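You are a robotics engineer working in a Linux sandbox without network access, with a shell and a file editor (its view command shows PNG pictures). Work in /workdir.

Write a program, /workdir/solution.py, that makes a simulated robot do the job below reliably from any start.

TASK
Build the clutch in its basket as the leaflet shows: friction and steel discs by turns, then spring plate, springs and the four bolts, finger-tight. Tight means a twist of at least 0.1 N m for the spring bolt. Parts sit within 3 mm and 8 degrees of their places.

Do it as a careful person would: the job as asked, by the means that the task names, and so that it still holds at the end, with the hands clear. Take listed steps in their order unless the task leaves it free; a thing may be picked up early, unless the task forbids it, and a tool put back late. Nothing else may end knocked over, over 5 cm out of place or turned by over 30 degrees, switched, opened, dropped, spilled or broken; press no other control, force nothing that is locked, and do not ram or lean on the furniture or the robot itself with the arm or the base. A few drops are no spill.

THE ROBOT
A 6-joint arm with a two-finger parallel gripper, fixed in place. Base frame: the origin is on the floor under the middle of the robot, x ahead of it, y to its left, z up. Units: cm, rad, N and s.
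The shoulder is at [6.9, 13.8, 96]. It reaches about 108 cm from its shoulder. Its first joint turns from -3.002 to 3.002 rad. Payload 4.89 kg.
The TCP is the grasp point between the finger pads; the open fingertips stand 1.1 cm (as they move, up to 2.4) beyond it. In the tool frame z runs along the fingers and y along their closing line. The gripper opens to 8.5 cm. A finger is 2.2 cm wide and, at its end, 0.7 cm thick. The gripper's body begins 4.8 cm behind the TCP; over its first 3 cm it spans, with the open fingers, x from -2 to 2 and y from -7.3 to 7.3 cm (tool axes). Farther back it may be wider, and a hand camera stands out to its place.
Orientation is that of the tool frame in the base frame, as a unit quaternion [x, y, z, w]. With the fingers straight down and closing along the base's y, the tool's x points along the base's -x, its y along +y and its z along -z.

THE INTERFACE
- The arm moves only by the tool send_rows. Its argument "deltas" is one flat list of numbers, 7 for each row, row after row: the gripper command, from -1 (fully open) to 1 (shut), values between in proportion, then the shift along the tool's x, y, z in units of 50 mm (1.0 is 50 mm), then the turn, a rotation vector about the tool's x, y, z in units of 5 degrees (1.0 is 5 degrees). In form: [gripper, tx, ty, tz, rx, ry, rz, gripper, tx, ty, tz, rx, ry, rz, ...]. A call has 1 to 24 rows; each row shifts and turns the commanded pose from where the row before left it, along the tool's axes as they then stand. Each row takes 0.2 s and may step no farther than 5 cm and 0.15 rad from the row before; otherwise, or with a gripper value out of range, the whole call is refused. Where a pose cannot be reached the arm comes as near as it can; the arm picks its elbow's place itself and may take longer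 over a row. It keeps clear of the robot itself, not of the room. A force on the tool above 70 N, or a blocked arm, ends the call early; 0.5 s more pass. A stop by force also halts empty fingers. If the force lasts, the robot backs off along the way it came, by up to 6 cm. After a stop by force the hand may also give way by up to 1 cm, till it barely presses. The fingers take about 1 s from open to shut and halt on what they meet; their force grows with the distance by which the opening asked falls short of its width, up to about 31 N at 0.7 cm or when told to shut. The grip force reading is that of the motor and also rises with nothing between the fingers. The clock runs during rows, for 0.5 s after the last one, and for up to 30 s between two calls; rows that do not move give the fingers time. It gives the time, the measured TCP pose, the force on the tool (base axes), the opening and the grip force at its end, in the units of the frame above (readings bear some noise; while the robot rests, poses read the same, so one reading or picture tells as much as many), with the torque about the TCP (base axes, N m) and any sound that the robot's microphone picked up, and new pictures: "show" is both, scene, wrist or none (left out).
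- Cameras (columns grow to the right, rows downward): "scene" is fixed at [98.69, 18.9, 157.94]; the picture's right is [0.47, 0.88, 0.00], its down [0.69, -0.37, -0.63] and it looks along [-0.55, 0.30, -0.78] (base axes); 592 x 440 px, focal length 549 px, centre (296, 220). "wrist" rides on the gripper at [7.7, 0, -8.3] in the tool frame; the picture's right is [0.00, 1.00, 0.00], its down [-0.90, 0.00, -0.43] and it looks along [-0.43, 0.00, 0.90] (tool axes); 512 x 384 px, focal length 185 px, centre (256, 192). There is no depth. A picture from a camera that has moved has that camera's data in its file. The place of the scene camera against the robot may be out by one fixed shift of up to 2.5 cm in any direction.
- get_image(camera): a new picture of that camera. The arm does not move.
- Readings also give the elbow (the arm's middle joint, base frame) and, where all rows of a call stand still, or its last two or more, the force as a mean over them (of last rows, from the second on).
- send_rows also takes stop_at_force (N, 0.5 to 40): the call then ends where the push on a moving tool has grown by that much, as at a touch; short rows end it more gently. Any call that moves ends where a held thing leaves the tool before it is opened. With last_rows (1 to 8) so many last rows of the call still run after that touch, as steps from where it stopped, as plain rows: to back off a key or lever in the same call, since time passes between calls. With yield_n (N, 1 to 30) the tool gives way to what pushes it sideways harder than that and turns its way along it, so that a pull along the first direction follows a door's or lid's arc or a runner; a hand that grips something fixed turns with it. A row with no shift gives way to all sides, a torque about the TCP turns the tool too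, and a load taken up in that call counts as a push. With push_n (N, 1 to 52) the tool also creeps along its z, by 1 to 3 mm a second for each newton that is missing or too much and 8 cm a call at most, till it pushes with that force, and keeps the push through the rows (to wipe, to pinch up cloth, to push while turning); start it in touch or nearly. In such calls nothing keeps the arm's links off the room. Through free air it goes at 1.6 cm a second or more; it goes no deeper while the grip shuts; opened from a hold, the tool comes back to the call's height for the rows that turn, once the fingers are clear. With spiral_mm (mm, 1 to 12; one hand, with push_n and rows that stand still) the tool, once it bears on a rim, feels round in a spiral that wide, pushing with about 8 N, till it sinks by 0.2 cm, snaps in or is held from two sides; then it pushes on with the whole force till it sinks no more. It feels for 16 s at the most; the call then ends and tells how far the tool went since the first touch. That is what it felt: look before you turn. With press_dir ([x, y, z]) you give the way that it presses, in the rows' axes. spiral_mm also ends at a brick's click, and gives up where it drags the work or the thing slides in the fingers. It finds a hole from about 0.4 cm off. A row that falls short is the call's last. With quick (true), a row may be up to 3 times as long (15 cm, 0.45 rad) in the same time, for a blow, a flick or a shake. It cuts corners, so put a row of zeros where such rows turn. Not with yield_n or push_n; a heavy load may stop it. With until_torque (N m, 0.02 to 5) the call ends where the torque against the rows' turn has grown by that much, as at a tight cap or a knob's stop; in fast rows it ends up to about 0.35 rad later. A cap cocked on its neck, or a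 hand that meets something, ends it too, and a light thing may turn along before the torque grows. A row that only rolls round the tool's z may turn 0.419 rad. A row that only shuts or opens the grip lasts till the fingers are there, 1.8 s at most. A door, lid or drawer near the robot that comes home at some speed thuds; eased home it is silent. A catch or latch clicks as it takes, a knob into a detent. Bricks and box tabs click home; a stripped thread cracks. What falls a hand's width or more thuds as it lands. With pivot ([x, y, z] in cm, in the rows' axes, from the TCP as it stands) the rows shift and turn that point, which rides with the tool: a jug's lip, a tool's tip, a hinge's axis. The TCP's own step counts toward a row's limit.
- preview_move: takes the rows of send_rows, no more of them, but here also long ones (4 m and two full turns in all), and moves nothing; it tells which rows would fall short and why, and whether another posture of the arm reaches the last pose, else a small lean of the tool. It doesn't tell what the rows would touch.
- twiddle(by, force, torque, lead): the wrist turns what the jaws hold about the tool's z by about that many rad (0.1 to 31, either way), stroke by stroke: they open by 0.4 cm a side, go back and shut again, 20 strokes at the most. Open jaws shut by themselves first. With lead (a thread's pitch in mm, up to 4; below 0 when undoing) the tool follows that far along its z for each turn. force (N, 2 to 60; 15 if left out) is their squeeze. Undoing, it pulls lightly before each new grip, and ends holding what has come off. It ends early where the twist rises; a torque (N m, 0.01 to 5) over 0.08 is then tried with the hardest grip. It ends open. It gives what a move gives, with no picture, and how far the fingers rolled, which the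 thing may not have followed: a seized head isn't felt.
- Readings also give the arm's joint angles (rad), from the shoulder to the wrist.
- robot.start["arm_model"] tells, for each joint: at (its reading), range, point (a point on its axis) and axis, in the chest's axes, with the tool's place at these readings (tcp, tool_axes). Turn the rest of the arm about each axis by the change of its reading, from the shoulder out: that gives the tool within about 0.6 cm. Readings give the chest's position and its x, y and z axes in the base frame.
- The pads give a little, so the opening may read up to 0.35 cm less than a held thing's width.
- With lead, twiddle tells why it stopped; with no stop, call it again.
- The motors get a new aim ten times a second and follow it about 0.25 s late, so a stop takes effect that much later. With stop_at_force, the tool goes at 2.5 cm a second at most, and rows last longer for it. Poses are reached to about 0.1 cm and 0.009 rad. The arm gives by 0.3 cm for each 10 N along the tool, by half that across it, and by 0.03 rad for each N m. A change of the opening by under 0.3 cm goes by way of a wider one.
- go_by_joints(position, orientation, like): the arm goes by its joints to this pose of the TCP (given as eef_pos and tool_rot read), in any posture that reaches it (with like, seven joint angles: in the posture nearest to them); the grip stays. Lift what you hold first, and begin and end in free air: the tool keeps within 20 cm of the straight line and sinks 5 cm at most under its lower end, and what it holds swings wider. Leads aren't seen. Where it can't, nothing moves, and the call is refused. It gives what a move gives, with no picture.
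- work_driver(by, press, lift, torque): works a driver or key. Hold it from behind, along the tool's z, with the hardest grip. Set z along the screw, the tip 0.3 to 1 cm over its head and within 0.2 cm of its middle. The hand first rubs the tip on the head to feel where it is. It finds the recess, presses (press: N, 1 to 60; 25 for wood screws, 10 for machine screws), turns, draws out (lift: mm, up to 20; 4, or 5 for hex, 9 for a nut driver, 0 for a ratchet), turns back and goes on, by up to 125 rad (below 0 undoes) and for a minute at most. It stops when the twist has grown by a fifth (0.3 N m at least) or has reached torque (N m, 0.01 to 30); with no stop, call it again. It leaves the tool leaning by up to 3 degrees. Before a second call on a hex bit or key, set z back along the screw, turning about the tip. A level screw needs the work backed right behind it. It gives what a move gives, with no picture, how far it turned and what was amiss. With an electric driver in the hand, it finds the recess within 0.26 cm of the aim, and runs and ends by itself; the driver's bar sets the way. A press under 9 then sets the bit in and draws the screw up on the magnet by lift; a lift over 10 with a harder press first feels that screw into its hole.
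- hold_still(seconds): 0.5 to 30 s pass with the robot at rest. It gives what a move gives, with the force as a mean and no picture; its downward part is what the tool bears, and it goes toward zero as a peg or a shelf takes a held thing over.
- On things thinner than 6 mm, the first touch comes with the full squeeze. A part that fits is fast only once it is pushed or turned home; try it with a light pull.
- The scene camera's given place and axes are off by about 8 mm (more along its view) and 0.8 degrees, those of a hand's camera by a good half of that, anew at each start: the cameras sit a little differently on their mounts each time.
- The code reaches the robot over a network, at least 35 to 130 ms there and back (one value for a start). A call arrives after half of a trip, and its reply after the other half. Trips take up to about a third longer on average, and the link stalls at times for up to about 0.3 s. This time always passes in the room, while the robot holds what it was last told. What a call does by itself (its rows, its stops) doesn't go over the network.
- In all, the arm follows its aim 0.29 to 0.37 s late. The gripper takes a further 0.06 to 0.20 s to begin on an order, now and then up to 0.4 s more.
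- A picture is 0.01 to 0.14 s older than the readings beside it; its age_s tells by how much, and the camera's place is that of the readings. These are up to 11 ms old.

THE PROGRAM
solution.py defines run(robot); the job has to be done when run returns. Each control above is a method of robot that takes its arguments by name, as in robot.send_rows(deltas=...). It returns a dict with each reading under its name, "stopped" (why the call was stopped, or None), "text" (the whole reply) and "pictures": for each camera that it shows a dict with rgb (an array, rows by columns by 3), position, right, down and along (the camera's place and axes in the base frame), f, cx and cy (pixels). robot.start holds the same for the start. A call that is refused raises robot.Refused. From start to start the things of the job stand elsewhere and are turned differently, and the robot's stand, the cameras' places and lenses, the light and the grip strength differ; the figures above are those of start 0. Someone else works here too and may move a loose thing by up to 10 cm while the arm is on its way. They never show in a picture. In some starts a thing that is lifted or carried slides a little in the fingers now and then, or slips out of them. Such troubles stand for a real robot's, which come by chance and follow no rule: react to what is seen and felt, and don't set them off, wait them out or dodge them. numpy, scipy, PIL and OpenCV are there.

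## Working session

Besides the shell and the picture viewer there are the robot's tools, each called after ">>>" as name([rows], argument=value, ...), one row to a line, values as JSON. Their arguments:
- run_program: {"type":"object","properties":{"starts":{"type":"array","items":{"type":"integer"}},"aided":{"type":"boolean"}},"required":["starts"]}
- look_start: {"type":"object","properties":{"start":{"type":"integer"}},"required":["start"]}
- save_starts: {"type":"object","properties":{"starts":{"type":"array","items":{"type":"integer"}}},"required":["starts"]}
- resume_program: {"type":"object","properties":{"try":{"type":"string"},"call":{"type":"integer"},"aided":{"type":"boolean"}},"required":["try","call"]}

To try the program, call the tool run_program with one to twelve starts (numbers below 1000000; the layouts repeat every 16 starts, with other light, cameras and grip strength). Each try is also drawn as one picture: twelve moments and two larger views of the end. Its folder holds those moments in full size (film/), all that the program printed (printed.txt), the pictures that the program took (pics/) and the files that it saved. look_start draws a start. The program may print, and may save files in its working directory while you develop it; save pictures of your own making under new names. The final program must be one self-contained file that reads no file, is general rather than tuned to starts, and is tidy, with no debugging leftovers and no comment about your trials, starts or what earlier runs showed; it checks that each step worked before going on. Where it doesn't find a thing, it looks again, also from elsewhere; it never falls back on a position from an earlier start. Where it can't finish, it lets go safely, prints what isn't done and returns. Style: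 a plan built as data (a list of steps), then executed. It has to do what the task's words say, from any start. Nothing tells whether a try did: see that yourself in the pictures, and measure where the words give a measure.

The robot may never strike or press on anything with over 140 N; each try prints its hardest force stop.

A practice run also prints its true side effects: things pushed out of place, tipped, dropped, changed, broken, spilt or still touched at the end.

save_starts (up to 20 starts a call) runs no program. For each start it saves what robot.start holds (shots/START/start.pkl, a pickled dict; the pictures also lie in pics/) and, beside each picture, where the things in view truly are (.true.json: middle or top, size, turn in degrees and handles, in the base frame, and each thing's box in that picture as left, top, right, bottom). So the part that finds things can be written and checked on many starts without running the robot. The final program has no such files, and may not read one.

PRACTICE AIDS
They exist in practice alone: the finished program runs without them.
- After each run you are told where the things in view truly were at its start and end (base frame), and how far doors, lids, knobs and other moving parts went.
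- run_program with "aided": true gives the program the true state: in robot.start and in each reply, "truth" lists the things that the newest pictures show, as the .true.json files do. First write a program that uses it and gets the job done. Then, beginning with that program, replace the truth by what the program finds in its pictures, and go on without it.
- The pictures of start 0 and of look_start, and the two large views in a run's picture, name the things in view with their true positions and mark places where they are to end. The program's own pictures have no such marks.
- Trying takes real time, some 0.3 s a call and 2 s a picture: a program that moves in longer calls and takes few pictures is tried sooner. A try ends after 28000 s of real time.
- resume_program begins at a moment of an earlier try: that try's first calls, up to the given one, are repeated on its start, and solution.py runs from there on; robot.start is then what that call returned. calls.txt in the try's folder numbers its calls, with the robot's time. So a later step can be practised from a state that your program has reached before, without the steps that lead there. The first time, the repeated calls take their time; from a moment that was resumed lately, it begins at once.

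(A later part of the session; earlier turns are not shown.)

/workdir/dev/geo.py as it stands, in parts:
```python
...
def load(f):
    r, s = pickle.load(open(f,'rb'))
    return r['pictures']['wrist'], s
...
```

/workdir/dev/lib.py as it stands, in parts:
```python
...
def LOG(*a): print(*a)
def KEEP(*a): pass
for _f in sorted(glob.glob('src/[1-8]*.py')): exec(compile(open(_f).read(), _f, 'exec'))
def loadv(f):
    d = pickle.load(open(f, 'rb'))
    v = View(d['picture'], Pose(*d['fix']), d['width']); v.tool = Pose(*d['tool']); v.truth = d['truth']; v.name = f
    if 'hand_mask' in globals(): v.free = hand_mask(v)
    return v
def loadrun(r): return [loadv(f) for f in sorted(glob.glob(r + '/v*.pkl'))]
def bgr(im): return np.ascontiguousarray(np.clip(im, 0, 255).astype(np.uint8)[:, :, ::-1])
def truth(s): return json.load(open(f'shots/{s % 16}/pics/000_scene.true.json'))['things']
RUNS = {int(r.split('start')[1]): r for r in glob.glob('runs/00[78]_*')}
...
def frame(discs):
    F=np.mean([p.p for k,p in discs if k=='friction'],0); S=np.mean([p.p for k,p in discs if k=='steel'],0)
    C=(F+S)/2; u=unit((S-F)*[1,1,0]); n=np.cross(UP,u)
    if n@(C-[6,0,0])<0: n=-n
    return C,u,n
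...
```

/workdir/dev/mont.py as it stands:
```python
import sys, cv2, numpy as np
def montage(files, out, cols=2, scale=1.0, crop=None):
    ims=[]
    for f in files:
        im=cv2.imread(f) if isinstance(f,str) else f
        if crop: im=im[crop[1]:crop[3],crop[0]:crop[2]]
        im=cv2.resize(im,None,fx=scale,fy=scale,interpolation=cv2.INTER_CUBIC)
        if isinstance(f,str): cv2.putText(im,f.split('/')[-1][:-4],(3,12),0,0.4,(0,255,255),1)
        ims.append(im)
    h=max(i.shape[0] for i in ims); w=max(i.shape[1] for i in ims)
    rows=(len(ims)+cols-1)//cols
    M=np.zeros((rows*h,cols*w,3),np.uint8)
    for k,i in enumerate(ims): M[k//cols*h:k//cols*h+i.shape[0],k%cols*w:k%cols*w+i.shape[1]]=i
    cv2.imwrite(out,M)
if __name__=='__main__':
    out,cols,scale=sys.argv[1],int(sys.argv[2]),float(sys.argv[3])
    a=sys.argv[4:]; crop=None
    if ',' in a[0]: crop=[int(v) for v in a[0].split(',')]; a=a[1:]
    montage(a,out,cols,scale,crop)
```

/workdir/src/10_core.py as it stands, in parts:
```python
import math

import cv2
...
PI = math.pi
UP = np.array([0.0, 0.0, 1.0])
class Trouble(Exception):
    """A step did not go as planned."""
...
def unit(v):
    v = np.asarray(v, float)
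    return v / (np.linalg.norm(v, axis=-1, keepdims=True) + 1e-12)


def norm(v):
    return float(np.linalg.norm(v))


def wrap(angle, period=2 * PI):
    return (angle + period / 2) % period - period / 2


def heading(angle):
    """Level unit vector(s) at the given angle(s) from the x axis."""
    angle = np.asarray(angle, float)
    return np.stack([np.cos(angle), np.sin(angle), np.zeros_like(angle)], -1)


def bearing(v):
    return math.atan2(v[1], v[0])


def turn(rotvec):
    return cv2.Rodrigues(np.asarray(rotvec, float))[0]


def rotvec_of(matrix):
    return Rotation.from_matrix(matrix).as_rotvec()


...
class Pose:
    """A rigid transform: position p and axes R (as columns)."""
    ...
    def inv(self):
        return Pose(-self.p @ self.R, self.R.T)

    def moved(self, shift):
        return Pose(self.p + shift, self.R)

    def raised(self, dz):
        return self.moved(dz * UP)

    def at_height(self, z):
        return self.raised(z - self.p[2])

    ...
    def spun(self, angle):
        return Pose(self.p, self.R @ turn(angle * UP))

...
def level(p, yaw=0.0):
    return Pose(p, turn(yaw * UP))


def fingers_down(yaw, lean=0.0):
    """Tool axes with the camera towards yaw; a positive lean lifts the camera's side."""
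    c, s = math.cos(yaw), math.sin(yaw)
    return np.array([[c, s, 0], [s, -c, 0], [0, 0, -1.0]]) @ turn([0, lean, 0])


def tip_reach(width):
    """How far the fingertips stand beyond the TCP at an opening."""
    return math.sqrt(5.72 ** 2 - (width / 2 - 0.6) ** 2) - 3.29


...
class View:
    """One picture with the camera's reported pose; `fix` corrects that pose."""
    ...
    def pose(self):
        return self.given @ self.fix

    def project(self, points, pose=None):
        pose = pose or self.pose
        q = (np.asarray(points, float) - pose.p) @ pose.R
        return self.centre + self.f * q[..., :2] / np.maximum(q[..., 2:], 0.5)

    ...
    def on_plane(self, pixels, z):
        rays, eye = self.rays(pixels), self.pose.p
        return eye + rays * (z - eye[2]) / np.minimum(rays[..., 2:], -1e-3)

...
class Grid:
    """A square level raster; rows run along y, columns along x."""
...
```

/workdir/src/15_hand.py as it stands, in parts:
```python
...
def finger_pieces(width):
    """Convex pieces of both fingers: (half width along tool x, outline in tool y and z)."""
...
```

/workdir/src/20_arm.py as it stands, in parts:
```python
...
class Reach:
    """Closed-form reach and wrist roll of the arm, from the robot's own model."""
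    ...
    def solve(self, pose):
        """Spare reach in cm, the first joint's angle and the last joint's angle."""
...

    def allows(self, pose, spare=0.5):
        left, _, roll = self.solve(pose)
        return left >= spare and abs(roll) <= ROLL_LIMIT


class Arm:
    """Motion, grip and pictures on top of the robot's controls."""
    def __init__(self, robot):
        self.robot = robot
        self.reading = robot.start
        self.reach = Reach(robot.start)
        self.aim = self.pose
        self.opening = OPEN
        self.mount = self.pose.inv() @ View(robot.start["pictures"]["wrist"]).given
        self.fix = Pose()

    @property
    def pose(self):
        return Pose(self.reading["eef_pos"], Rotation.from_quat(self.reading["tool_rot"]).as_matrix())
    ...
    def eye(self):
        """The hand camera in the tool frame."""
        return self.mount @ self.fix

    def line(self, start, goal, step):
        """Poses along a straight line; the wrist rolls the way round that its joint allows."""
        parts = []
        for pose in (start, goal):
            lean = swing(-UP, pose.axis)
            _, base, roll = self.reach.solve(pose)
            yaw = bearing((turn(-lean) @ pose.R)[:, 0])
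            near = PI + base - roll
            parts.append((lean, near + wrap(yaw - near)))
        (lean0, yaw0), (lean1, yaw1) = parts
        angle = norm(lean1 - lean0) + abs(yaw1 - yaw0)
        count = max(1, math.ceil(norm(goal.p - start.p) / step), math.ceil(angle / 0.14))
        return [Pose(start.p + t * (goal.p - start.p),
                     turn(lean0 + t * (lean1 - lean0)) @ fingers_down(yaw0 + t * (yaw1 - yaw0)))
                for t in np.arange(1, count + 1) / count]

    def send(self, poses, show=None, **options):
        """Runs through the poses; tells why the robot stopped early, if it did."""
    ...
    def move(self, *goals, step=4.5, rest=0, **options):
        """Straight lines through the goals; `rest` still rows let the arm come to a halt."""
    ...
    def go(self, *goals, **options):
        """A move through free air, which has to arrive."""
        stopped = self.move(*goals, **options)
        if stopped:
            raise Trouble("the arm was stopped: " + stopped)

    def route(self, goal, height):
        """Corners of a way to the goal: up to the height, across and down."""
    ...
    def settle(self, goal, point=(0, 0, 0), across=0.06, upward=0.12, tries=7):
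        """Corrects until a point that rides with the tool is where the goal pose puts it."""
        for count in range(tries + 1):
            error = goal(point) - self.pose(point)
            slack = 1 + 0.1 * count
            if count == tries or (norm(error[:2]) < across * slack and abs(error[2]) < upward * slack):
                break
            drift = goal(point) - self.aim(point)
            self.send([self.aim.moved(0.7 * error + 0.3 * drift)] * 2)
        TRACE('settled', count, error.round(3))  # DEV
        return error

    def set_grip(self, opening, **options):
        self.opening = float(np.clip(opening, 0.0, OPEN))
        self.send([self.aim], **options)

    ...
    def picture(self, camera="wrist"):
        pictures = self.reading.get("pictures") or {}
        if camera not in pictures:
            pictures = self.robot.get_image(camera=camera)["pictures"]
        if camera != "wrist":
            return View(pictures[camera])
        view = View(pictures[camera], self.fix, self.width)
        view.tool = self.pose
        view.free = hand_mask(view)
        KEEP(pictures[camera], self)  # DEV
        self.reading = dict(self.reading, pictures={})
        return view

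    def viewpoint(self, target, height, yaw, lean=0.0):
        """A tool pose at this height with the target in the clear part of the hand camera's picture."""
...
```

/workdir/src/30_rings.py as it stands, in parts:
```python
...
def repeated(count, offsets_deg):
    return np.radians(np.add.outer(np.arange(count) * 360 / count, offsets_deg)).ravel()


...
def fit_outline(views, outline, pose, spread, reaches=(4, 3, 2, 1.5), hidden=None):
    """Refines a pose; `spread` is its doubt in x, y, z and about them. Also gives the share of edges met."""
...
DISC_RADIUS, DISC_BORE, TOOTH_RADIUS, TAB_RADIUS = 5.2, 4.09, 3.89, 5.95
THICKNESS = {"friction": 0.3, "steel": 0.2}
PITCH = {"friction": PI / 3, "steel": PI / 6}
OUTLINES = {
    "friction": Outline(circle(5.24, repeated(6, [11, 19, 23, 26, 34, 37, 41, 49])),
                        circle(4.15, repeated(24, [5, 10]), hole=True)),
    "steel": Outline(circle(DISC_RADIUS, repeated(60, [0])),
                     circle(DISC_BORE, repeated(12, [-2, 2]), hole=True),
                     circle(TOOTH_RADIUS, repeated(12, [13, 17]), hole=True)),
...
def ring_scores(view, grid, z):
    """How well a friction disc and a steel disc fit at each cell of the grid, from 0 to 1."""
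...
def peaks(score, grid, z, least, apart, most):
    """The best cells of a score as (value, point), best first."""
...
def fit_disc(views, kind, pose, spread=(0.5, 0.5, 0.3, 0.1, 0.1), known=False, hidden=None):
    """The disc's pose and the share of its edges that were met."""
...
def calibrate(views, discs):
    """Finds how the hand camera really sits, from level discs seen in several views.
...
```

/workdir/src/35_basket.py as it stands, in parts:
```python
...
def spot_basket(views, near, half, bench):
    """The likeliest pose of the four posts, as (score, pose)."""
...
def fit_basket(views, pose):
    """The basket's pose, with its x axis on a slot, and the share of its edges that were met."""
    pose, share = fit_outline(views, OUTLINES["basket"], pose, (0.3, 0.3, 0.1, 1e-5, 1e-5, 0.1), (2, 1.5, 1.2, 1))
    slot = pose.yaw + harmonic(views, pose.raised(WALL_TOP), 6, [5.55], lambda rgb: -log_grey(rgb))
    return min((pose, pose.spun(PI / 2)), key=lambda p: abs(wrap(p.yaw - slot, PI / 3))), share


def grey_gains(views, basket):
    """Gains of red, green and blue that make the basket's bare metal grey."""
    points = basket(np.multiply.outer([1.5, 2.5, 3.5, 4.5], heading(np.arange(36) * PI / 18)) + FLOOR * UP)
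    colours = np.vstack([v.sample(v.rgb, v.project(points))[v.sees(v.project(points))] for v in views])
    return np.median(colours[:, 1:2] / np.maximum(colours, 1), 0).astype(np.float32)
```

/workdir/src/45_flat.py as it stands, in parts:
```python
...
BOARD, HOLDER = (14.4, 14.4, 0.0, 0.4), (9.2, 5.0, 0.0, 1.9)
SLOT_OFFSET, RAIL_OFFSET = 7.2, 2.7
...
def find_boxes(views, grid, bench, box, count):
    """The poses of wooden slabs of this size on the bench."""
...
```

View /workdir/m0.png

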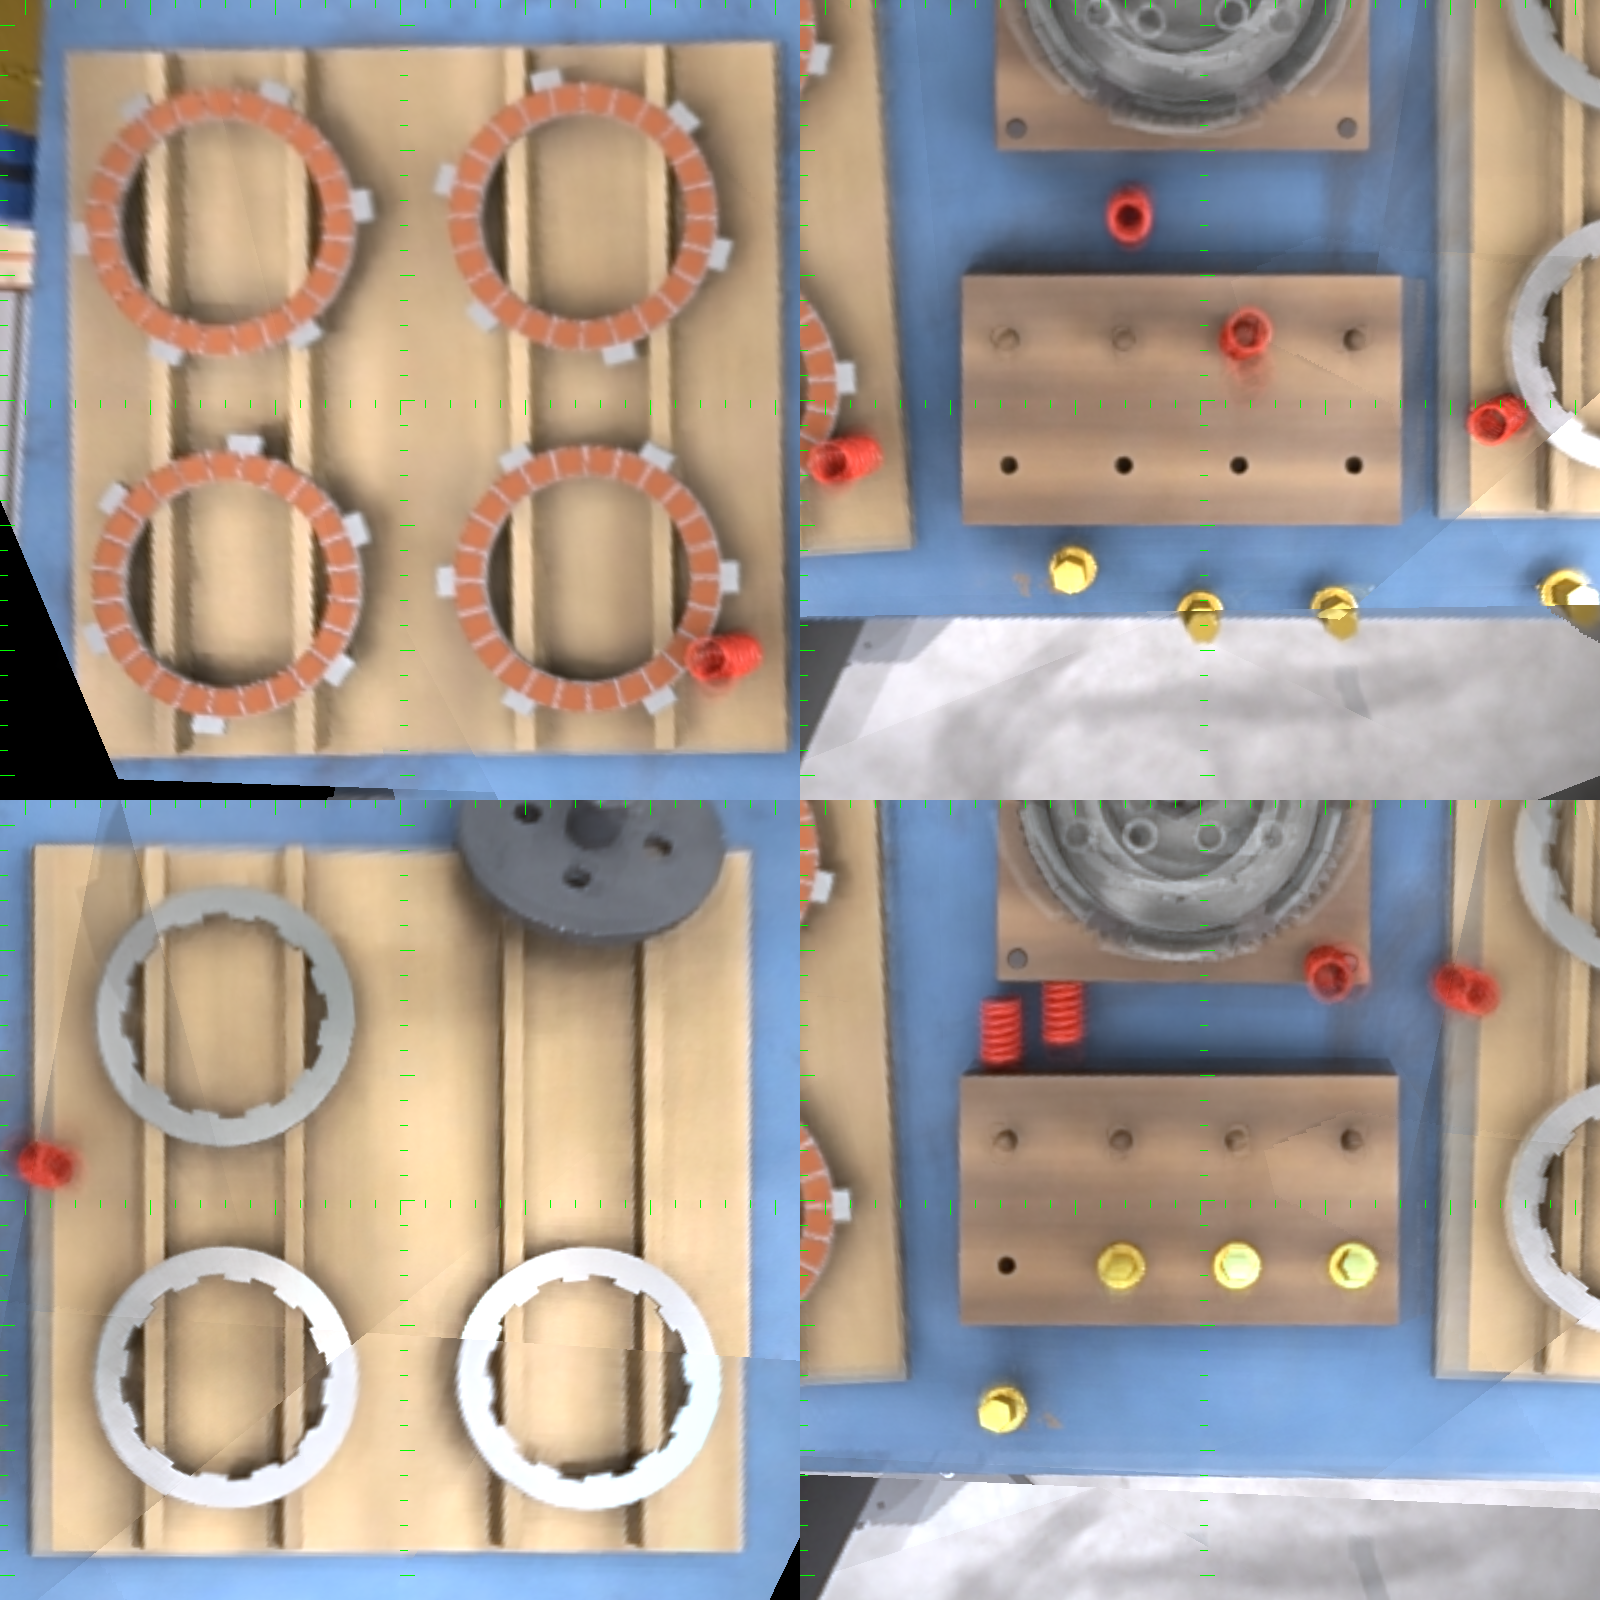

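```bash
cd /workdir && sed -i 's/^BOARD, HOLDER = .*/BOARD, HOLDER = (14.5, 14.5, 0.0, 0.6), (8.8, 5.0, 0.0, 1.9)/; s/^SLOT_OFFSET, RAIL_OFFSET = .*/SLOT_OFFSET, RAIL_OFFSET = 7.2, 2.8/' src/45_flat.py && cat > src/50_scene.py <<'E'


# ---------------------------------------------------------------- what stands on the bench

class Solid:
    """A ring (inner and outer radius) or a box (half sizes) between two heights in its own frame."""

    def __init__(self, pose, a, b, bottom, top, box=False):
        self.pose, self.a, self.b, self.bottom, self.top, self.box = pose, a, b, bottom, top, box

    def gaps(self, points):
        """How far each point lies outside; below zero inside."""
        x, y, z = np.moveaxis((points - self.pose.p) @ self.pose.R, -1, 0)
        sides = [np.maximum(self.bottom - z, z - self.top)]
        if self.box:
            sides += [np.abs(x) - self.a, np.abs(y) - self.b]
        else:
            radius = np.hypot(x, y)
            sides.append(np.maximum(self.a - radius, radius - self.b) if self.a else radius - self.b)
        sides = np.array(sides)
        return np.linalg.norm(np.maximum(sides, 0), axis=0) + np.minimum(sides.max(0), 0)


class Part:
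    def __init__(self, kind, pose):
        self.kind, self.pose = kind, pose

    def solids(self):
        return [Solid(self.pose, *shape) for shape in SHAPES[self.kind]]

    def points(self):
        """Points on its edges, in its own frame."""
        return np.vstack([radius * heading(repeated(int(8 + 8 * radius), [0])) + z * UP
                          for inner, outer, *heights in SHAPES[self.kind]
                          for radius in np.arange(outer, max(inner, 0.1), -1.1) for z in heights])


class Scene:
    """The bench as last seen. Its frame stands under the basket's axis, with y away from the robot."""

    def __init__(self, basket, shoulder):
        self.frame = basket if basket.R[:, 1] @ (basket.p - shoulder) > 0 else basket.spun(PI)
        self.z = basket.p[2]
        self.boards, self.holders, self.loose, self.fitted = [], [], [], []

    def aligned(self, pose, period):
        """The pose, turned by whole periods to face as the scene's frame does."""
        return level(pose.p, self.frame.yaw + wrap(pose.yaw - self.frame.yaw, period))

    def slots(self):
        return [board @ Pose([x, y, RAIL_TOP]) for board in self.boards
                for x in (-SLOT_OFFSET, SLOT_OFFSET) for y in (-SLOT_OFFSET, SLOT_OFFSET)]

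    def span(self):
        """How far the work reaches to the left and to the right of the basket."""
        ends = [self.frame.inv()(board.p)[0] + side * BOARD[0] for board in self.boards for side in (-1, 1)]
        return min(ends + [-40.0]), max(ends + [40.0])

    def contains(self, points):
        x, y, _ = self.frame.inv()(points).T
        left, right = self.span()
        return (x > left - 1) & (x < right + 8) & (y > -32) & (y < 14)

    def basket_solids(self):
        rings = [(0, 6.6, BASE_TOP, FLOOR), (5.35, 5.75, FLOOR, WALL_TOP), (3.27, 3.9, FLOOR, HUB_TOP), (0, 0.9, FLOOR, 4.4)]
        return ([Solid(self.frame, 7.5, 7.5, 0, BASE_TOP, box=True)] + [Solid(self.frame, *ring) for ring in rings]
                + [Solid(self.frame @ Pose(post), 0, 0.5, FLOOR, POST_TOP) for post in POSTS])

    def solids(self, skip=None):
        solids = [Solid(self.frame, 200, 200, -20, 0, box=True)] + self.basket_solids()
        for board in self.boards:
            solids.append(Solid(board, *BOARD, box=True))
            solids += [Solid(board @ Pose([x + dx, 0, 0]), 0.35, 14.0, 0, RAIL_TOP, box=True)
                       for x in (-SLOT_OFFSET, SLOT_OFFSET) for dx in (-RAIL_OFFSET, RAIL_OFFSET)]
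        for holder in self.holders:
            solids.append(Solid(holder, *HOLDER, box=True))
            solids += [Solid(holder @ Pose([x, 2.4, 0]), 0, 0.45, 0, 2.8) for x in (-6.9, -2.3, 2.3, 6.9)]
        return solids + [solid for part in self.loose + self.fitted if part is not skip for solid in part.solids()]

    def fence(self):
        """Walls that keep the hand over the work, clear of the leaflet behind it and of what stands beside it."""
        left, right = self.span()
        back = self.frame @ Pose([0, 13.0, 0], turn([-PI / 2 - 0.45, 0, 0]))
        return [Solid(back, 30, 32, 0, 8, box=True),
                Solid(self.frame @ Pose([left - 27, 10, 0]), 20, 40, -20, 100, box=True),
                Solid(self.frame @ Pose([right + 40, 10, 0]), 20, 40, -20, 100, box=True)]

    def hider(self, skip, near, radius=12.0):
        """A test of whether the things near a place hide points from a view."""
        solids = [solid for solid in self.solids(skip)[1:] if solid.gaps(near) < radius]

        def hidden(view, points):
            path = points + np.multiply.outer(np.arange(0.4, 7, 0.35), unit(view.pose.p - points))
            close = [solid for solid in solids if solid.gaps(path[::4]).min() < 1.0]
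            return np.any([np.zeros(len(points))] + [(solid.gaps(path) < 0.03).any(0) for solid in close], 0)

        return hidden


def crowding(points, radii, solids, wanted=0.6):
    """The least gap between spheres and solids, and a cost for the gaps that are narrower than wanted."""
    gaps = np.array([(solid.gaps(points) - radii).min() for solid in solids])
    return gaps.min(), float(np.sum(np.maximum(1 - gaps / wanted, 0) ** 2))
E
python3 - <<'E'
s=open('/workdir/src/15_hand.py').read()
s+='''

@functools.lru_cache(maxsize=None)
def finger_points(width):
    """Points on the surface of both fingers and of the palm between them, in the tool frame."""
    points = []
    for half, outline in finger_pieces(width) + [(2.0, np.array([[-2.5, -4.8], [2.5, -4.8], [3.5, -8], [-3.5, -8]]))]:
        spacing = 0.38 if half < 1.2 else 1.0
        corners = cv2.convexHull(outline.astype(np.float32))[:, 0]
        border = np.vstack([np.linspace(a, b, math.ceil(norm(b - a) / spacing), endpoint=False)
                            for a, b in zip(corners, np.roll(corners, -1, 0))])
        points += [np.insert(border, 0, x, axis=1) for x in np.linspace(-half, half, 5 if half < 1.2 else 3)]
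    return np.vstack(points)
'''
open('/workdir/src/15_hand.py','w').write(s)
s=open('/workdir/src/10_core.py').read()
s=s.replace("import math\n","import functools\nimport math\n",1)
open('/workdir/src/10_core.py','w').write(s)
s=open('/workdir/src/20_arm.py').read()
s=s.replace('''    def allows(self''','''    def wrist_points(self, pose):
        """Where the wrist's housings are for a tool pose."""
        side = heading(self.solve(pose)[1] + PI / 2)
        centre, inward = pose.p - self.hand * pose.axis, self.wrist * unit(np.cross(side, pose.axis))
        return centre + np.array([0 * side, inward, inward - self.offset * side])

    def allows(self''')
s=s.replace('''    def line(self''','''    def body(self, pose, width):
        """Spheres that cover the fingers, the hand, its camera and the wrist, as (centres, radii)."""
        camera = self.eye([0, 0, -1.3])
        balls = np.array([[0, 0, -11, 4.3], [0, 0, -15, 4.4], [0, 0, -20, 5.0], [-4.2, 0, -12, 3.0], [*camera, 2.3],
                          [*(camera + [3.5, 0, -13]) / 2, 1.3]])
        fingers = finger_points(round(width, 1))
        centres = np.vstack([pose(fingers), pose(balls[:, :3]), self.reach.wrist_points(pose)])
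        return centres, np.r_[np.zeros(len(fingers)), balls[:, 3], [7.0] * 3]

    def line(self''')
s=s.replace('''        self.fix = Pose()

''','''        self.fix = Pose()
        self.gains = np.ones(3, np.float32)

''',1)
s=s.replace('''        view.tool = self.pose
''','''        view.rgb, view.tool = view.rgb * self.gains, self.pose
''')
s=s.replace('''            drift = goal(point) - self.aim(point)
            self.send([self.aim.moved(0.7 * error + 0.3 * drift)] * 2)
''','''            self.send([self.aim.moved(0.7 * error)] * 2)
''')
open('/workdir/src/20_arm.py','w').write(s)
E
cat > src/05_dev.py <<'E'
import pickle, io as _io, glob as _glob, time as _time  # DEV
_KEPT = []  # DEV
def TRACE(*a):  # DEV
    with open('trace.txt', 'a') as f: print(*a, file=f)  # DEV
def LOG(*a):  # DEV
    print(*a); TRACE('##', *a)  # DEV
def KEEP(picture, arm):  # DEV
    _KEPT.append(1)  # DEV
    TRACE('picture', len(_KEPT) - 1, arm.reading['time'])  # DEV
    pickle.dump(dict(picture=picture, tool=(arm.pose.p, arm.pose.R), width=arm.width, fix=(arm.fix.p, arm.fix.R), gains=arm.gains, truth=arm.reading.get('truth'), time=arm.reading['time']), open('v%03d.pkl' % (len(_KEPT) - 1), 'wb'))  # DEV
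def _flat(o, memo):  # DEV
    if isinstance(o, (list, tuple)): return type(o)(_flat(x, memo) for x in o) if type(o) in (list, tuple) else None  # DEV
    if isinstance(o, dict): return {k: _flat(v, memo) for k, v in o.items()}  # DEV
    if type(o).__name__ in ('Job', 'Arm', 'Reach', 'Scene', 'Part', 'Pose', 'Grip'):  # DEV
        if id(o) not in memo: memo[id(o)] = {'__c': type(o).__name__, **{k: _flat(v, memo) for k, v in vars(o).items() if k not in ('robot', 'reading', 'views')}}  # DEV
        return memo[id(o)]  # DEV
    return o  # DEV
def _unflat(o, memo):  # DEV
    if isinstance(o, (list, tuple)): return type(o)(_unflat(x, memo) for x in o)  # DEV
    if isinstance(o, dict) and '__c' in o:  # DEV
        if id(o) not in memo:  # DEV
            memo[id(o)] = x = object.__new__(globals()[o['__c']]); vars(x).update({k: _unflat(v, memo) for k, v in o.items() if k != '__c'})  # DEV
        return memo[id(o)]  # DEV
    return {k: _unflat(v, memo) for k, v in o.items()} if isinstance(o, dict) else o  # DEV
def SAVE(job):  # DEV
    pickle.dump(_flat(job, {}), open('state_%07.1f.pkl' % job.arm.reading['time'], 'wb'))  # DEV
def LOAD(robot):  # DEV
    if not RESUME: return None  # DEV
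    job = _unflat(pickle.loads(RESUME), {}); job.arm.robot, job.arm.reading = robot, robot.start  # DEV
    return job  # DEV
RESUME = None  # DEV
E
cat > dev/build.py <<'E'
"""build.py [main] [--resume run time] [--final]"""
import sys,glob,re
a=sys.argv[1:]
main=a[0] if a and not a[0].startswith('--') else None
fs=sorted(glob.glob('/workdir/src/*.py'))
if main: fs=[f for f in fs if '/9' not in f]+[main]
s=''.join(open(f).read() for f in fs)
if '--resume' in a:
    run,t=a[a.index('--resume')+1:][:2]; run=glob.glob('/workdir/runs/'+run+'*')[0]
    f=min(glob.glob(run+'/state_*.pkl'),key=lambda f:abs(float(f[-11:-4])-float(t))); t=float(f[-11:-4])
    s=s.replace('RESUME = None','RESUME = '+repr(open(f,'rb').read()))
    calls=[l.split() for l in open(run+'/calls.txt')]; c=min(calls,key=lambda c:abs(float(c[1])-t))
    print('resume',run.split('/')[-1],'call',c[0],c[1],'state',t)
if '--final' in a:
    s=''.join(l for l in s.splitlines(True) if not l.rstrip().endswith('# DEV'))
open('/workdir/solution.py','w').write(s); compile(s,'solution.py','exec'); print(len(s.splitlines()),'lines')
E
python3 - <<'E'
s=open('/workdir/dev/lib.py').read()
s=s.replace("def KEEP(*a): pass\n","def KEEP(*a): pass\ndef SAVE(*a): pass\nexec(''.join(l for l in open('src/05_dev.py').read().split('def _flat')[1].join(['def _flat','']).split('def SAVE')[0]))\n")
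s=s.replace("v.name = f\n","v.name = f; v.rgb = v.rgb * d.get('gains', 1); v.time = d['time']\n")
s+='''
def rundir(r): return glob.glob('runs/'+r+'*')[0]
def V(r,k): return loadv(rundir(r)+'/v%03d.pkl'%k)
def state(r,t):
    f=min(glob.glob(rundir(r)+'/state_*.pkl'),key=lambda f:abs(float(f[-11:-4])-t)); return _unflat(pickle.load(open(f,'rb')),{})
'''
open('/workdir/dev/lib.py','w').write(s)
E
python3 -c "
exec(open('dev/lib.py').read())
st=pickle.load(open('shots/0/start.pkl','rb')); r=Reach(st); print(vars(r)); print(finger_points(2.0).shape); print(st.keys())"
```

```text
{'shoulder': array([ 6.01,  0.  , 96.01]), 'offset': 13.399196, 'span': 81.70397120413617, 'wrist': 10.002499999999998, 'hand': 24.20521}
(614, 3)
dict_keys(['stopped', 'text', 'time', 'eef_pos', 'tool_rot', 'force', 'wrist_torque', 'gripper_width', 'grasp_force', 'joint angles', 'elbow', 'chest position', 'chest axes', 'pictures', 'arm_model'])
```

```bash
cd /workdir && cat >> src/30_rings.py <<'E'


def first_sight(view, grid, z):
    """The level discs that one picture shows at about this height, as (kind, pose), set to the height their size tells."""
    for _ in range(2):
        scores = ring_scores(view, grid, z)
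        discs = [(kind, level(point)) for kind in scores for _, point in peaks(scores[kind], grid, z, 0.45, 5, 4)]
        if len({kind for kind, _ in discs}) < 2:
            return []
        fits = [fit_outline([view], OUTLINES["plain"], pose, (5, 5, 8, 1e-5, 1e-5, 1e-5), (3, 2, 2, 1.5)) for _, pose in discs]
        z = np.median([pose.p[2] for pose, _ in sorted(fits, key=lambda fit: -fit[1])[:5]])
    return [(kind, level(view.on_plane(view.project(pose.p), z))) for kind, pose in discs]
E
cat > dev/t_x.py <<'E'
exec(open('dev/lib.py').read())
for s in range(16):
    st=pickle.load(open(f'shots/{s}/start.pkl','rb')); v=View(st['pictures']['scene']); t0=time.time()
    d=first_sight(v,Grid(v.on_plane(v.centre,76),70,0.3),76); T=truth(s)
    e=[p.p-min((t for t in T if k in t['name']),key=lambda t:norm(p.p[:2]-t['centre'][:2]))['centre'] for k,p in d]
    print(s,len(d),np.mean(e,0).round(1),np.abs(e-np.mean(e,0)).max().round(1),round(time.time()-t0,1))
for s in sorted(RUNS):
    v=loadrun(RUNS[s])[0];d=first_sight(v,Grid(v.on_plane([256,120],78),50,0.3),78); T=truth(s)
    e=[p.p-min((t for t in T if k in t['name']),key=lambda t:norm(p.p[:2]-t['centre'][:2]))['centre'] for k,p in d]
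    print(s,len(d),np.mean(e,0).round(1),np.abs(e-np.mean(e,0)).max().round(1))
E
python3 dev/t_x.py
```

```text
0 7 [2.1 1.3 0.4] 0.7 0.4
1 7 [ 0.1 -0.3  0.2] 0.1 0.4
2 7 [-0.7 -2.   3.1] 0.5 0.4
3 7 [-2.4  0.4  2.3] 0.4 0.4
4 7 [2.4 1.2 2.4] 0.3 0.4
5 7 [ 1.5  0.3 -0.2] 0.3 0.5
6 7 [-0.   1.2  1.6] 0.9 0.4
7 7 [ 2.3 -0.7  1.7] 0.8 0.4
8 7 [1.1 1.2 0.2] 0.4 0.4
9 7 [-2.3  1.3  2.8] 0.7 0.4
10 7 [1.7 0.4 3.2] 0.4 0.4
11 7 [1.  1.5 2.8] 0.5 0.4
12 7 [-1.3  0.7  2.9] 0.6 0.4
13 7 [-0.6  0.5  3.2] 0.5 0.4
14 7 [ 0.5 -1.8 -0. ] 0.4 0.4
15 7 [-0.7  1.6  1.6] 0.8 0.4
5 7 [-0.3 -0.3  1.9] 0.7
12 7 [-0.1  0.1  0.3] 0.6
14 7 [-0.1 -0.   0.3] 0.3
17 7 [-0.5 -0.6  1. ] 0.7
numpy/_core/fromnumeric.py:3860: RuntimeWarning: Mean of empty slice.
  return _methods._mean(a, axis=axis, dtype=dtype,
numpy/_core/_methods.py:144: RuntimeWarning: invalid value encountered in scalar divide
  ret = ret.dtype.type(ret / rcount)
Traceback (most recent call last):
  File "/workdir/dev/t_x.py", line 10, in <module>
    print(s,len(d),np.mean(e,0).round(1),np.abs(e-np.mean(e,0)).max().round(1))
                                         ~~~~~~~~~~~~~~~~~~~~~~~~~~^^
ValueError: zero-size array to reduction operation maximum which has no identity
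```

```bash
cd /workdir && python3 - <<'E'
s=open('src/30_rings.py').read()
s=s[:s.index('def first_sight')]+'''def rings_at(view, grid, z):
    """The level discs that a picture shows at a height, as (score, kind, point)."""
    scores = ring_scores(view, grid, z)
    return [(score, kind, point) for kind in scores for score, point in peaks(scores[kind], grid, z, 0.45, 5, 4)]


def first_sight(view, grid, z):
    """The level discs at about this height, as (kind, pose), set to the height that their size tells."""
    heights = z + (view.pose.p[2] - z) * np.array([0, -0.08, 0.08, -0.16, 0.16])
    rings = max((rings_at(view, grid, h) for h in heights), key=lambda found: sum(ring[0] for ring in found))
    for _ in range(2):
        if len({kind for _, kind, _ in rings}) < 2:
            return []
        fits = [fit_outline([view], OUTLINES["plain"], level(point), (5, 5, 8, 1e-5, 1e-5, 1e-5), (3, 2, 2, 1.5))
                for _, _, point in rings]
        rings = rings_at(view, grid, np.median([pose.p[2] for pose, _ in sorted(fits, key=lambda fit: -fit[1])[:5]]))
    return [(kind, level(point)) for _, kind, point in rings]
'''
open('src/30_rings.py','w').write(s)
E
python3 dev/t_x.py | tr '\n' ';'
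cat > src/60_survey.py <<'E'


# ---------------------------------------------------------------- finding the work

def layout(discs, shoulder):
    """A frame between the two stocks of discs, with x towards the steel ones and y away from the robot."""
    friction, steel = (np.mean([pose.p for k, pose in discs if k == kind], 0) for kind in ("friction", "steel"))
    frame = level((friction + steel) / 2, bearing(steel - friction))
    return frame if frame.R[:, 1] @ (frame.p - shoulder) > 0 else frame.spun(PI)


def glance(arm, frame, x, y, height, yaw=0.0, lean=0.0):
    """A hand picture of a point of the frame's plane; at yaw 0 the camera is on the robot's side."""
    goal = arm.viewpoint(frame([x, y, 0]), frame.p[2] + height, frame.yaw - PI / 2 + yaw, lean)
    arm.go(*arm.route(goal, frame.p[2] + 12.5), rest=2, show="wrist")
    return arm.picture()


def find_stock(arm):
    """A first hand picture of the discs, with the discs in it."""
    shoulder, view = arm.reach.shoulder, arm.picture("scene")
    z = shoulder[2] - 20
    discs = first_sight(view, Grid(view.on_plane(view.centre, z), 70, 0.3), z)
    frames = [layout(discs, shoulder)] if len({kind for kind, _ in discs}) == 2 else []
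    frames += [level(shoulder + 60 * heading(angle) - 20 * UP, angle - PI / 2) for angle in (0.0, 0.5, 1.0, -0.5, -1.0)]
    for frame in frames:
        view = glance(arm, frame, 0, 0, 25, 0, 0.1)
        discs = first_sight(view, Grid(frame.p, 55, 0.3), frame.p[2])
        if len(discs) >= 4 and len({kind for kind, _ in discs}) == 2:
            return view, discs
    raise Trouble("the discs are not to be seen")


# Where the hand camera looks first: x, y, height, yaw and lean in the frame between the discs.
SURVEY = [(-12, 0, 13.5, -1.3, 0.5), (0, 7, 12.5, -1.5, 0.0), (-6, -11, 13.5, -0.3, 0.0), (8, -12, 13.5, 0.4, 0.0),
          (0, 7, 12.5, 1.4, 0.0), (14, 0, 12.5, 0.7, -0.3), (27, 6, 14.5, 0.0, 0.0)]


def survey(arm):
    """Calibrates the hand camera and finds the basket, the furniture and the discs. Gives the scene and the pictures."""
    first, discs = find_stock(arm)
    frame = layout(discs, arm.reach.shoulder)
    views = [first] + [glance(arm, frame, *place) for place in SURVEY]
    arm.fix, height, discs = calibrate(views, discs)
    bench = height - RAIL_TOP
    for yaw in (0.0, -1.0, 1.0):
        near = sorted(views, key=lambda view: norm(view.pose.p - frame([0, 9, 20])))[:4]
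        basket, share = fit_basket(views, spot_basket(near, frame([0, 5, 0]), 16, bench)[1])
        LOG('basket', basket.p.round(2), round(math.degrees(basket.yaw), 2), round(share, 2), 'bench', round(bench, 2), 'fix', arm.fix.p.round(2))  # DEV
        if share > 0.45:
            break
        views.append(glance(arm, frame, 0, 7, 14, yaw))
    else:
        raise Trouble("the basket is not to be seen")
    arm.gains = grey_gains(near, basket)
    for view in views:
        view.rgb = view.rgb * arm.gains
    scene = Scene(basket, arm.reach.shoulder)
    grid = Grid(frame.p, 50, 0.4)
    scene.boards = [scene.aligned(pose, PI / 2) for pose in find_boxes(views, grid, scene.z, BOARD, 2)]
    scene.holders = [scene.aligned(pose, PI) for pose in find_boxes(views, grid, scene.z, HOLDER, 1)]
    scene.loose = [Part(kind, pose) for kind, pose in discs]
    return scene, views
E
cat > dev/main_e1.py <<'E'

def disc_grips(kind):
    inner, outer = (3.95, TAB_RADIUS) if kind == 'friction' else (3.73, DISC_RADIUS)
    width = outer - inner
    for angle in np.arange(0, 2 * PI - 0.01, PITCH[kind]):
        p = heading(angle) * (inner + outer) / 2 + (tip_reach(width) - THICKNESS[kind] - 0.05) * UP
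        for side in (-1, 1):
            yield Pose(p, fingers_down(angle + side * PI / 2)), width

class Job: pass

def travel(job, goal, **o):
    job.arm.go(*job.arm.route(goal, job.scene.z + 12.5), **o)

def look(job, goal):
    travel(job, goal, rest=2, show='wrist')
    return job.arm.picture()

def do_disc(job, kind):
    arm, scene = job.arm, job.scene
    front = scene.frame.yaw - PI / 2
    part = min((p for p in scene.loose if p.kind == kind), key=lambda p: norm(p.pose.p - scene.frame.p))
    best = None
    for grip, width in disc_grips(kind):
        tool = part.pose @ grip
        if not arm.reach.allows(tool.raised(3), 1.0): continue
        gap, cost = crowding(*arm.body(tool.raised(0.7), width + 0.9), scene.solids(part) + scene.fence())
        cost += abs(wrap(bearing(tool.R[:, 0]) - front)) * 0.3
        if gap > 0.1 and (best is None or cost < best[0]): best = cost, grip, width
    _, grip, width = best
    arm.opening = width + 1.0
    v1 = look(job, (part.pose @ grip).raised(9))
    v2 = look(job, (part.pose @ grip).raised(3))
    old = part.pose
    pose, share = fit_disc([v1, v2], kind, part.pose, (0.5, 0.5, 0.1, 0.02, 0.02), True)
    LOG(kind, 'seen', (pose.p - old.p).round(2), round(math.degrees(wrap(pose.yaw - old.yaw)), 1), round(math.degrees(pose.tilt), 1), round(share, 2))
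    part.pose = level(pose.p, pose.yaw).at_height(scene.z + RAIL_TOP + THICKNESS[kind])
    tool = part.pose @ grip
    arm.go(tool.raised(0.8), rest=1)
    arm.settle(tool.raised(0.8), across=0.1)
    stop = arm.move(arm.aim.raised(-0.8), step=0.2, stop_at_force=3)
    LOG('down', stop, (arm.pose.p - tool.p).round(2), arm.force)
    arm.set_grip(0)
    LOG('gripped', arm.width, (arm.pose.p - tool.p).round(2), arm.force, arm.reading['grasp_force'])
    held = arm.pose.inv() @ part.pose
    arm.go(arm.aim.raised(1.5), step=0.75)
    v = look(job, arm.aim.raised(8))
    def measure(v, held):
        pose, share = fit_disc([v], kind, v.tool @ held, (0.3, 0.3, 0.2, 0.05, 0.05), True)
        new = v.tool.inv() @ pose; d = grip @ new
        LOG('in hand', d.p.round(3), np.degrees(rotvec_of(d.R)).round(2), round(share, 2), arm.width)
        return new
    held = measure(v, held)
    scene.loose.remove(part)
    best = None
    under = (HUB_TOP if kind == 'friction' else WALL_TOP) + THICKNESS[kind]
    for k in range(12):
        goal = (scene.frame @ Pose([0, 0, under])).spun(k * PITCH[kind])
        tool = goal @ held.inv()
        if not arm.reach.allows(tool.raised(4), 1.0): continue
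        gap, cost = crowding(*arm.body(tool.raised(0.7), width + 0.9), scene.solids(part) + scene.fence())
        cost += abs(wrap(bearing(tool.R[:, 0]) - front)) * 0.3
        if gap > 0.1 and (best is None or cost < best[0]): best = cost, goal
    goal = best[1]
    v = look(job, (goal @ held.inv()).raised(4.0))
    held = measure(v, held)
    tool = goal @ held.inv()
    h = 0.8 if kind == 'friction' else 0.4
    arm.go(tool.raised(h), step=1.5, rest=2)
    err = arm.settle(tool.raised(h), held.p, upward=0.2)
    arm.picture()
    stop = arm.move(arm.aim.raised(-h - 0.2), step=0.2, stop_at_force=3)
    now = arm.pose @ held
    LOG('lowered', stop, (now.p - goal.p).round(2), np.degrees(rotvec_of(now.R @ goal.R.T)).round(2), arm.force)
    arm.set_grip(width + 0.7, show='wrist'); arm.picture()
    LOG('released', arm.width, arm.reading.get('sound'))
    v = look(job, arm.aim.raised(6))
    job.stack += THICKNESS[kind]
    # feel the height
    arm.opening = 8.3
    probe = Pose(scene.frame([0, 0, FLOOR + job.stack + tip_reach(8.3)]), fingers_down(front))
    arm.go(probe.at_height(scene.z + 12), rest=2)
    arm.go(probe.at_height(scene.z + WALL_TOP + 2.2), step=2, rest=1)
    arm.settle(probe.at_height(scene.z + WALL_TOP + 2.2), across=0.1, upward=0.3)
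    stop = arm.move(probe.raised(-0.4).moved((arm.aim.p - probe.p) * [1, 1, 0]), step=0.3, stop_at_force=4)
    LOG('felt', stop, (arm.pose.p - probe.p).round(2), arm.force, arm.width)
    arm.go(arm.aim.at_height(scene.z + 12.5))

def run(robot):
    job = LOAD(robot)
    if not job:
        job = Job(); job.arm = Arm(robot); job.scene, views = survey(job.arm); job.stack = 0; job.k = 0
    while job.k < 4:
        SAVE(job)
        do_disc(job, ['friction', 'steel'][job.k % 2]); job.k += 1
    SAVE(job)
E
python3 dev/build.py dev/main_e1.py
```

```text
0 7 [2.1 1.2 0.4] 0.7 1.5;1 7 [ 0.1 -0.3  0.2] 0.1 1.0;2 7 [-0.7 -1.9  3.1] 0.5 1.0;3 7 [-2.5  0.4  2.3] 0.4 1.0;4 7 [2.5 1.2 2.4] 0.3 1.0;5 7 [ 1.6  0.3 -0.2] 0.3 1.1;6 7 [-0.   1.2  1.6] 0.9 1.0;7 7 [ 2.4 -0.7  1.7] 0.9 1.0;8 7 [1.1 1.2 0.2] 0.4 0.9;9 7 [-2.3  1.3  2.8] 0.7 1.0;10 7 [1.7 0.4 3.2] 0.4 1.0;11 7 [1.  1.5 2.8] 0.5 0.9;12 7 [-1.3  0.6  2.9] 0.6 1.0;13 7 [-0.6  0.5  3.2] 0.5 1.0;14 7 [ 0.5 -1.8 -0. ] 0.4 0.9;15 7 [-0.7  1.6  1.6] 0.8 1.0;5 7 [-0.3 -0.3  1.9] 0.7;12 7 [-0.1  0.1  0.3] 0.6;14 7 [-0.1 -0.   0.4] 0.3;17 7 [-0.5 -0.6  0.9] 0.4;18 7 [ 0.5 -0.4 -0.8] 0.4;19 7 [ 0.5 -0.5 -0.7] 0.3;20 7 [-0.8  0.8 -0.5] 0.3;23 7 [ 0.2 -0.5  1. ] 0.6;24 7 [-0.2 -0.7  1.1] 0.7;26 7 [-0.6 -0.3  0.5] 0.3;27 7 [-0.7 -0.2  1.8] 0.8;31 7 [0.1 0.2 0.1] 0.2;1265 lines
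```

>>> run_program(starts=[15])

```text
start 15: the program crashed; ended at 39 s after 15 calls; force stops 0; side effects: none; picture: runs/009_start15/film.png
truly, at the start (base frame, cm): friction disc middle [22.7, 49.1, 75.5], turned 1.0 degrees; toothed steel disc middle [62.6, 47.2, 75.5], turned 8.0 degrees; friction disc middle [8.3, 48.8, 75.5], turned 23.0 degrees; toothed steel disc middle [77.0, 47.5, 75.5], turned 22.0 degrees; friction disc middle [22.4, 63.5, 75.5], turned 45.0 degrees; toothed steel disc middle [62.3, 61.6, 75.5], turned 36.0 degrees; friction disc middle [8.0, 63.2, 75.5], turned 67.0 degrees; spring plate middle [79.6, 58.6, 76.4], turned 148.0 degrees; clutch spring middle [38.6, 52.5, 74.8], turned 1.0 degrees; clutch spring middle [40.7, 47.9, 77.1], turned 0.0 degrees; clutch spring middle [47.5, 52.6, 75.2], turned -150.0 degrees; clutch spring middle [52.9, 53.2, 75.2], turned -153.0 degrees; spring bolt middle [36.1, 42.9, 75.8], turned 0.0 degrees; spring bolt middle [40.7, 42.9, 75.8], turned 0.0 degrees; spring bolt middle [34.9, 37.9, 75.1], turned -111.0 degrees; spring bolt middle [49.9, 42.9, 75.8], turned 0.0 degrees
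truly, at the end (base frame, cm): friction disc middle [22.7, 49.1, 75.5], turned 1.0 degrees; toothed steel disc middle [62.6, 47.2, 75.5], turned 8.0 degrees; friction disc middle [8.3, 48.8, 75.5], turned 23.0 degrees; toothed steel disc middle [77.0, 47.5, 75.5], turned 22.0 degrees; friction disc middle [23.2, 63.5, 75.5], turned 42.0 degrees; toothed steel disc middle [62.3, 61.6, 75.5], turned 36.0 degrees; friction disc middle [8.0, 63.2, 75.5], turned 67.0 degrees; spring plate middle [79.6, 58.6, 76.4], turned 148.0 degrees; clutch spring middle [38.6, 52.5, 74.8], turned 1.0 degrees; clutch spring middle [40.7, 47.9, 77.1], turned 0.0 degrees; clutch spring middle [47.5, 52.6, 75.2], turned -150.0 degrees; clutch spring middle [52.9, 53.2, 75.2], turned -153.0 degrees; spring bolt middle [36.1, 42.9, 75.8], turned 0.0 degrees; spring bolt middle [40.7, 42.9, 75.8], turned 0.0 degrees; spring bolt middle [34.9, 37.9, 75.1], turned -111.0 degrees; spring bolt middle [49.9, 42.9, 75.8], turned 0.0 degrees
basket [43.02 63.08 73.99] 0.02 0.84 bench 74.0 fix [-0.08 -0.01 -0.79]
friction seen [-0.02  0.05 -0.03] -0.0 0.2 0.87
down None [-0.04  0.06  0.04] [0.  0.3 0.8]
gripped 0.0 [-0.03  0.06  0.08] [0.3 0.1 0.9] 16.5
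in hand [-0.214 -0.043  0.214] [ 4.29 -6.6   0.47] 0.24 0.0
Traceback (most recent call last):
  File "solution.py", line 1264, in run
    do_disc(job, ['friction', 'steel'][job.k % 2]); job.k += 1
    ~~~~~~~^^^^^^^^^^^^^^^^^^^^^^^^^^^^^^^^^^^^^^^
  File "solution.py", line 1233, in do_disc
    goal = best[1]
           ~~~~^^^
TypeError: 'NoneType' object is not subscriptable
```

```bash
cd /workdir && tail -16 runs/009_start15/trace.txt; wc -l src/*; python3 - <<'E'
exec(open('dev/lib.py').read())
montage([bgr(V('009',k).rgb) for k in (8,9,10)],'m0.png',3,1.3)
E
```

```text
box (8.8, 5.0, 0.0, 1.9) 1.34 [43.01 45.61 73.99] 0.0
send 30.5 [27.17 62.37 86.76] [27.06, 62.39, 86.85] [-0.4, 1.2, -0.9] 3.0 2.95  
picture 8 30.5
send 32.0 [27.17 62.37 80.76] [27.23, 62.39, 80.81] [-0.4, 0.4, -0.2] 3.0 2.95  
picture 9 32.0
## friction seen [-0.02  0.05 -0.03] -0.0 0.2 0.87
send 33.2 [27.16 62.41 78.56] [27.12, 62.46, 78.55] [0.4, 0.3, 0.3] 3.0 2.95  
settled 0 [ 0.036 -0.045  0.007]
send 34.6 [27.16 62.41 77.76] [27.12, 62.47, 77.8] [0.0, 0.3, 0.8] 3.0 2.95  
## down None [-0.04  0.06  0.04] [0.  0.3 0.8]
send 36.0 [27.16 62.41 77.76] [27.13, 62.47, 77.84] [0.3, 0.1, 0.9] 0.0 0.0 stopped in row 1: the held thing left the tool; the commanded pose is now the measured one 
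## gripped 0.0 [-0.03  0.06  0.08] [0.3 0.1 0.9] 16.5
send 37.1 [27.13 62.47 79.34] [27.09, 62.45, 79.32] [0.0, 0.4, -0.4] 0.0 0.0  
send 38.6 [27.13 62.47 87.34] [26.98, 62.38, 87.22] [-0.1, -0.1, 0.3] 0.0 0.0  
picture 10 38.6
## in hand [-0.214 -0.043  0.214] [ 4.29 -6.6   0.47] 0.24 0.0
   31 src/05_dev.py
  187 src/10_core.py
   49 src/15_hand.py
  192 src/20_arm.py
  258 src/30_rings.py
   53 src/35_basket.py
  169 src/40_small.py
   64 src/45_flat.py
  103 src/50_scene.py
   63 src/60_survey.py
 1169 total
```

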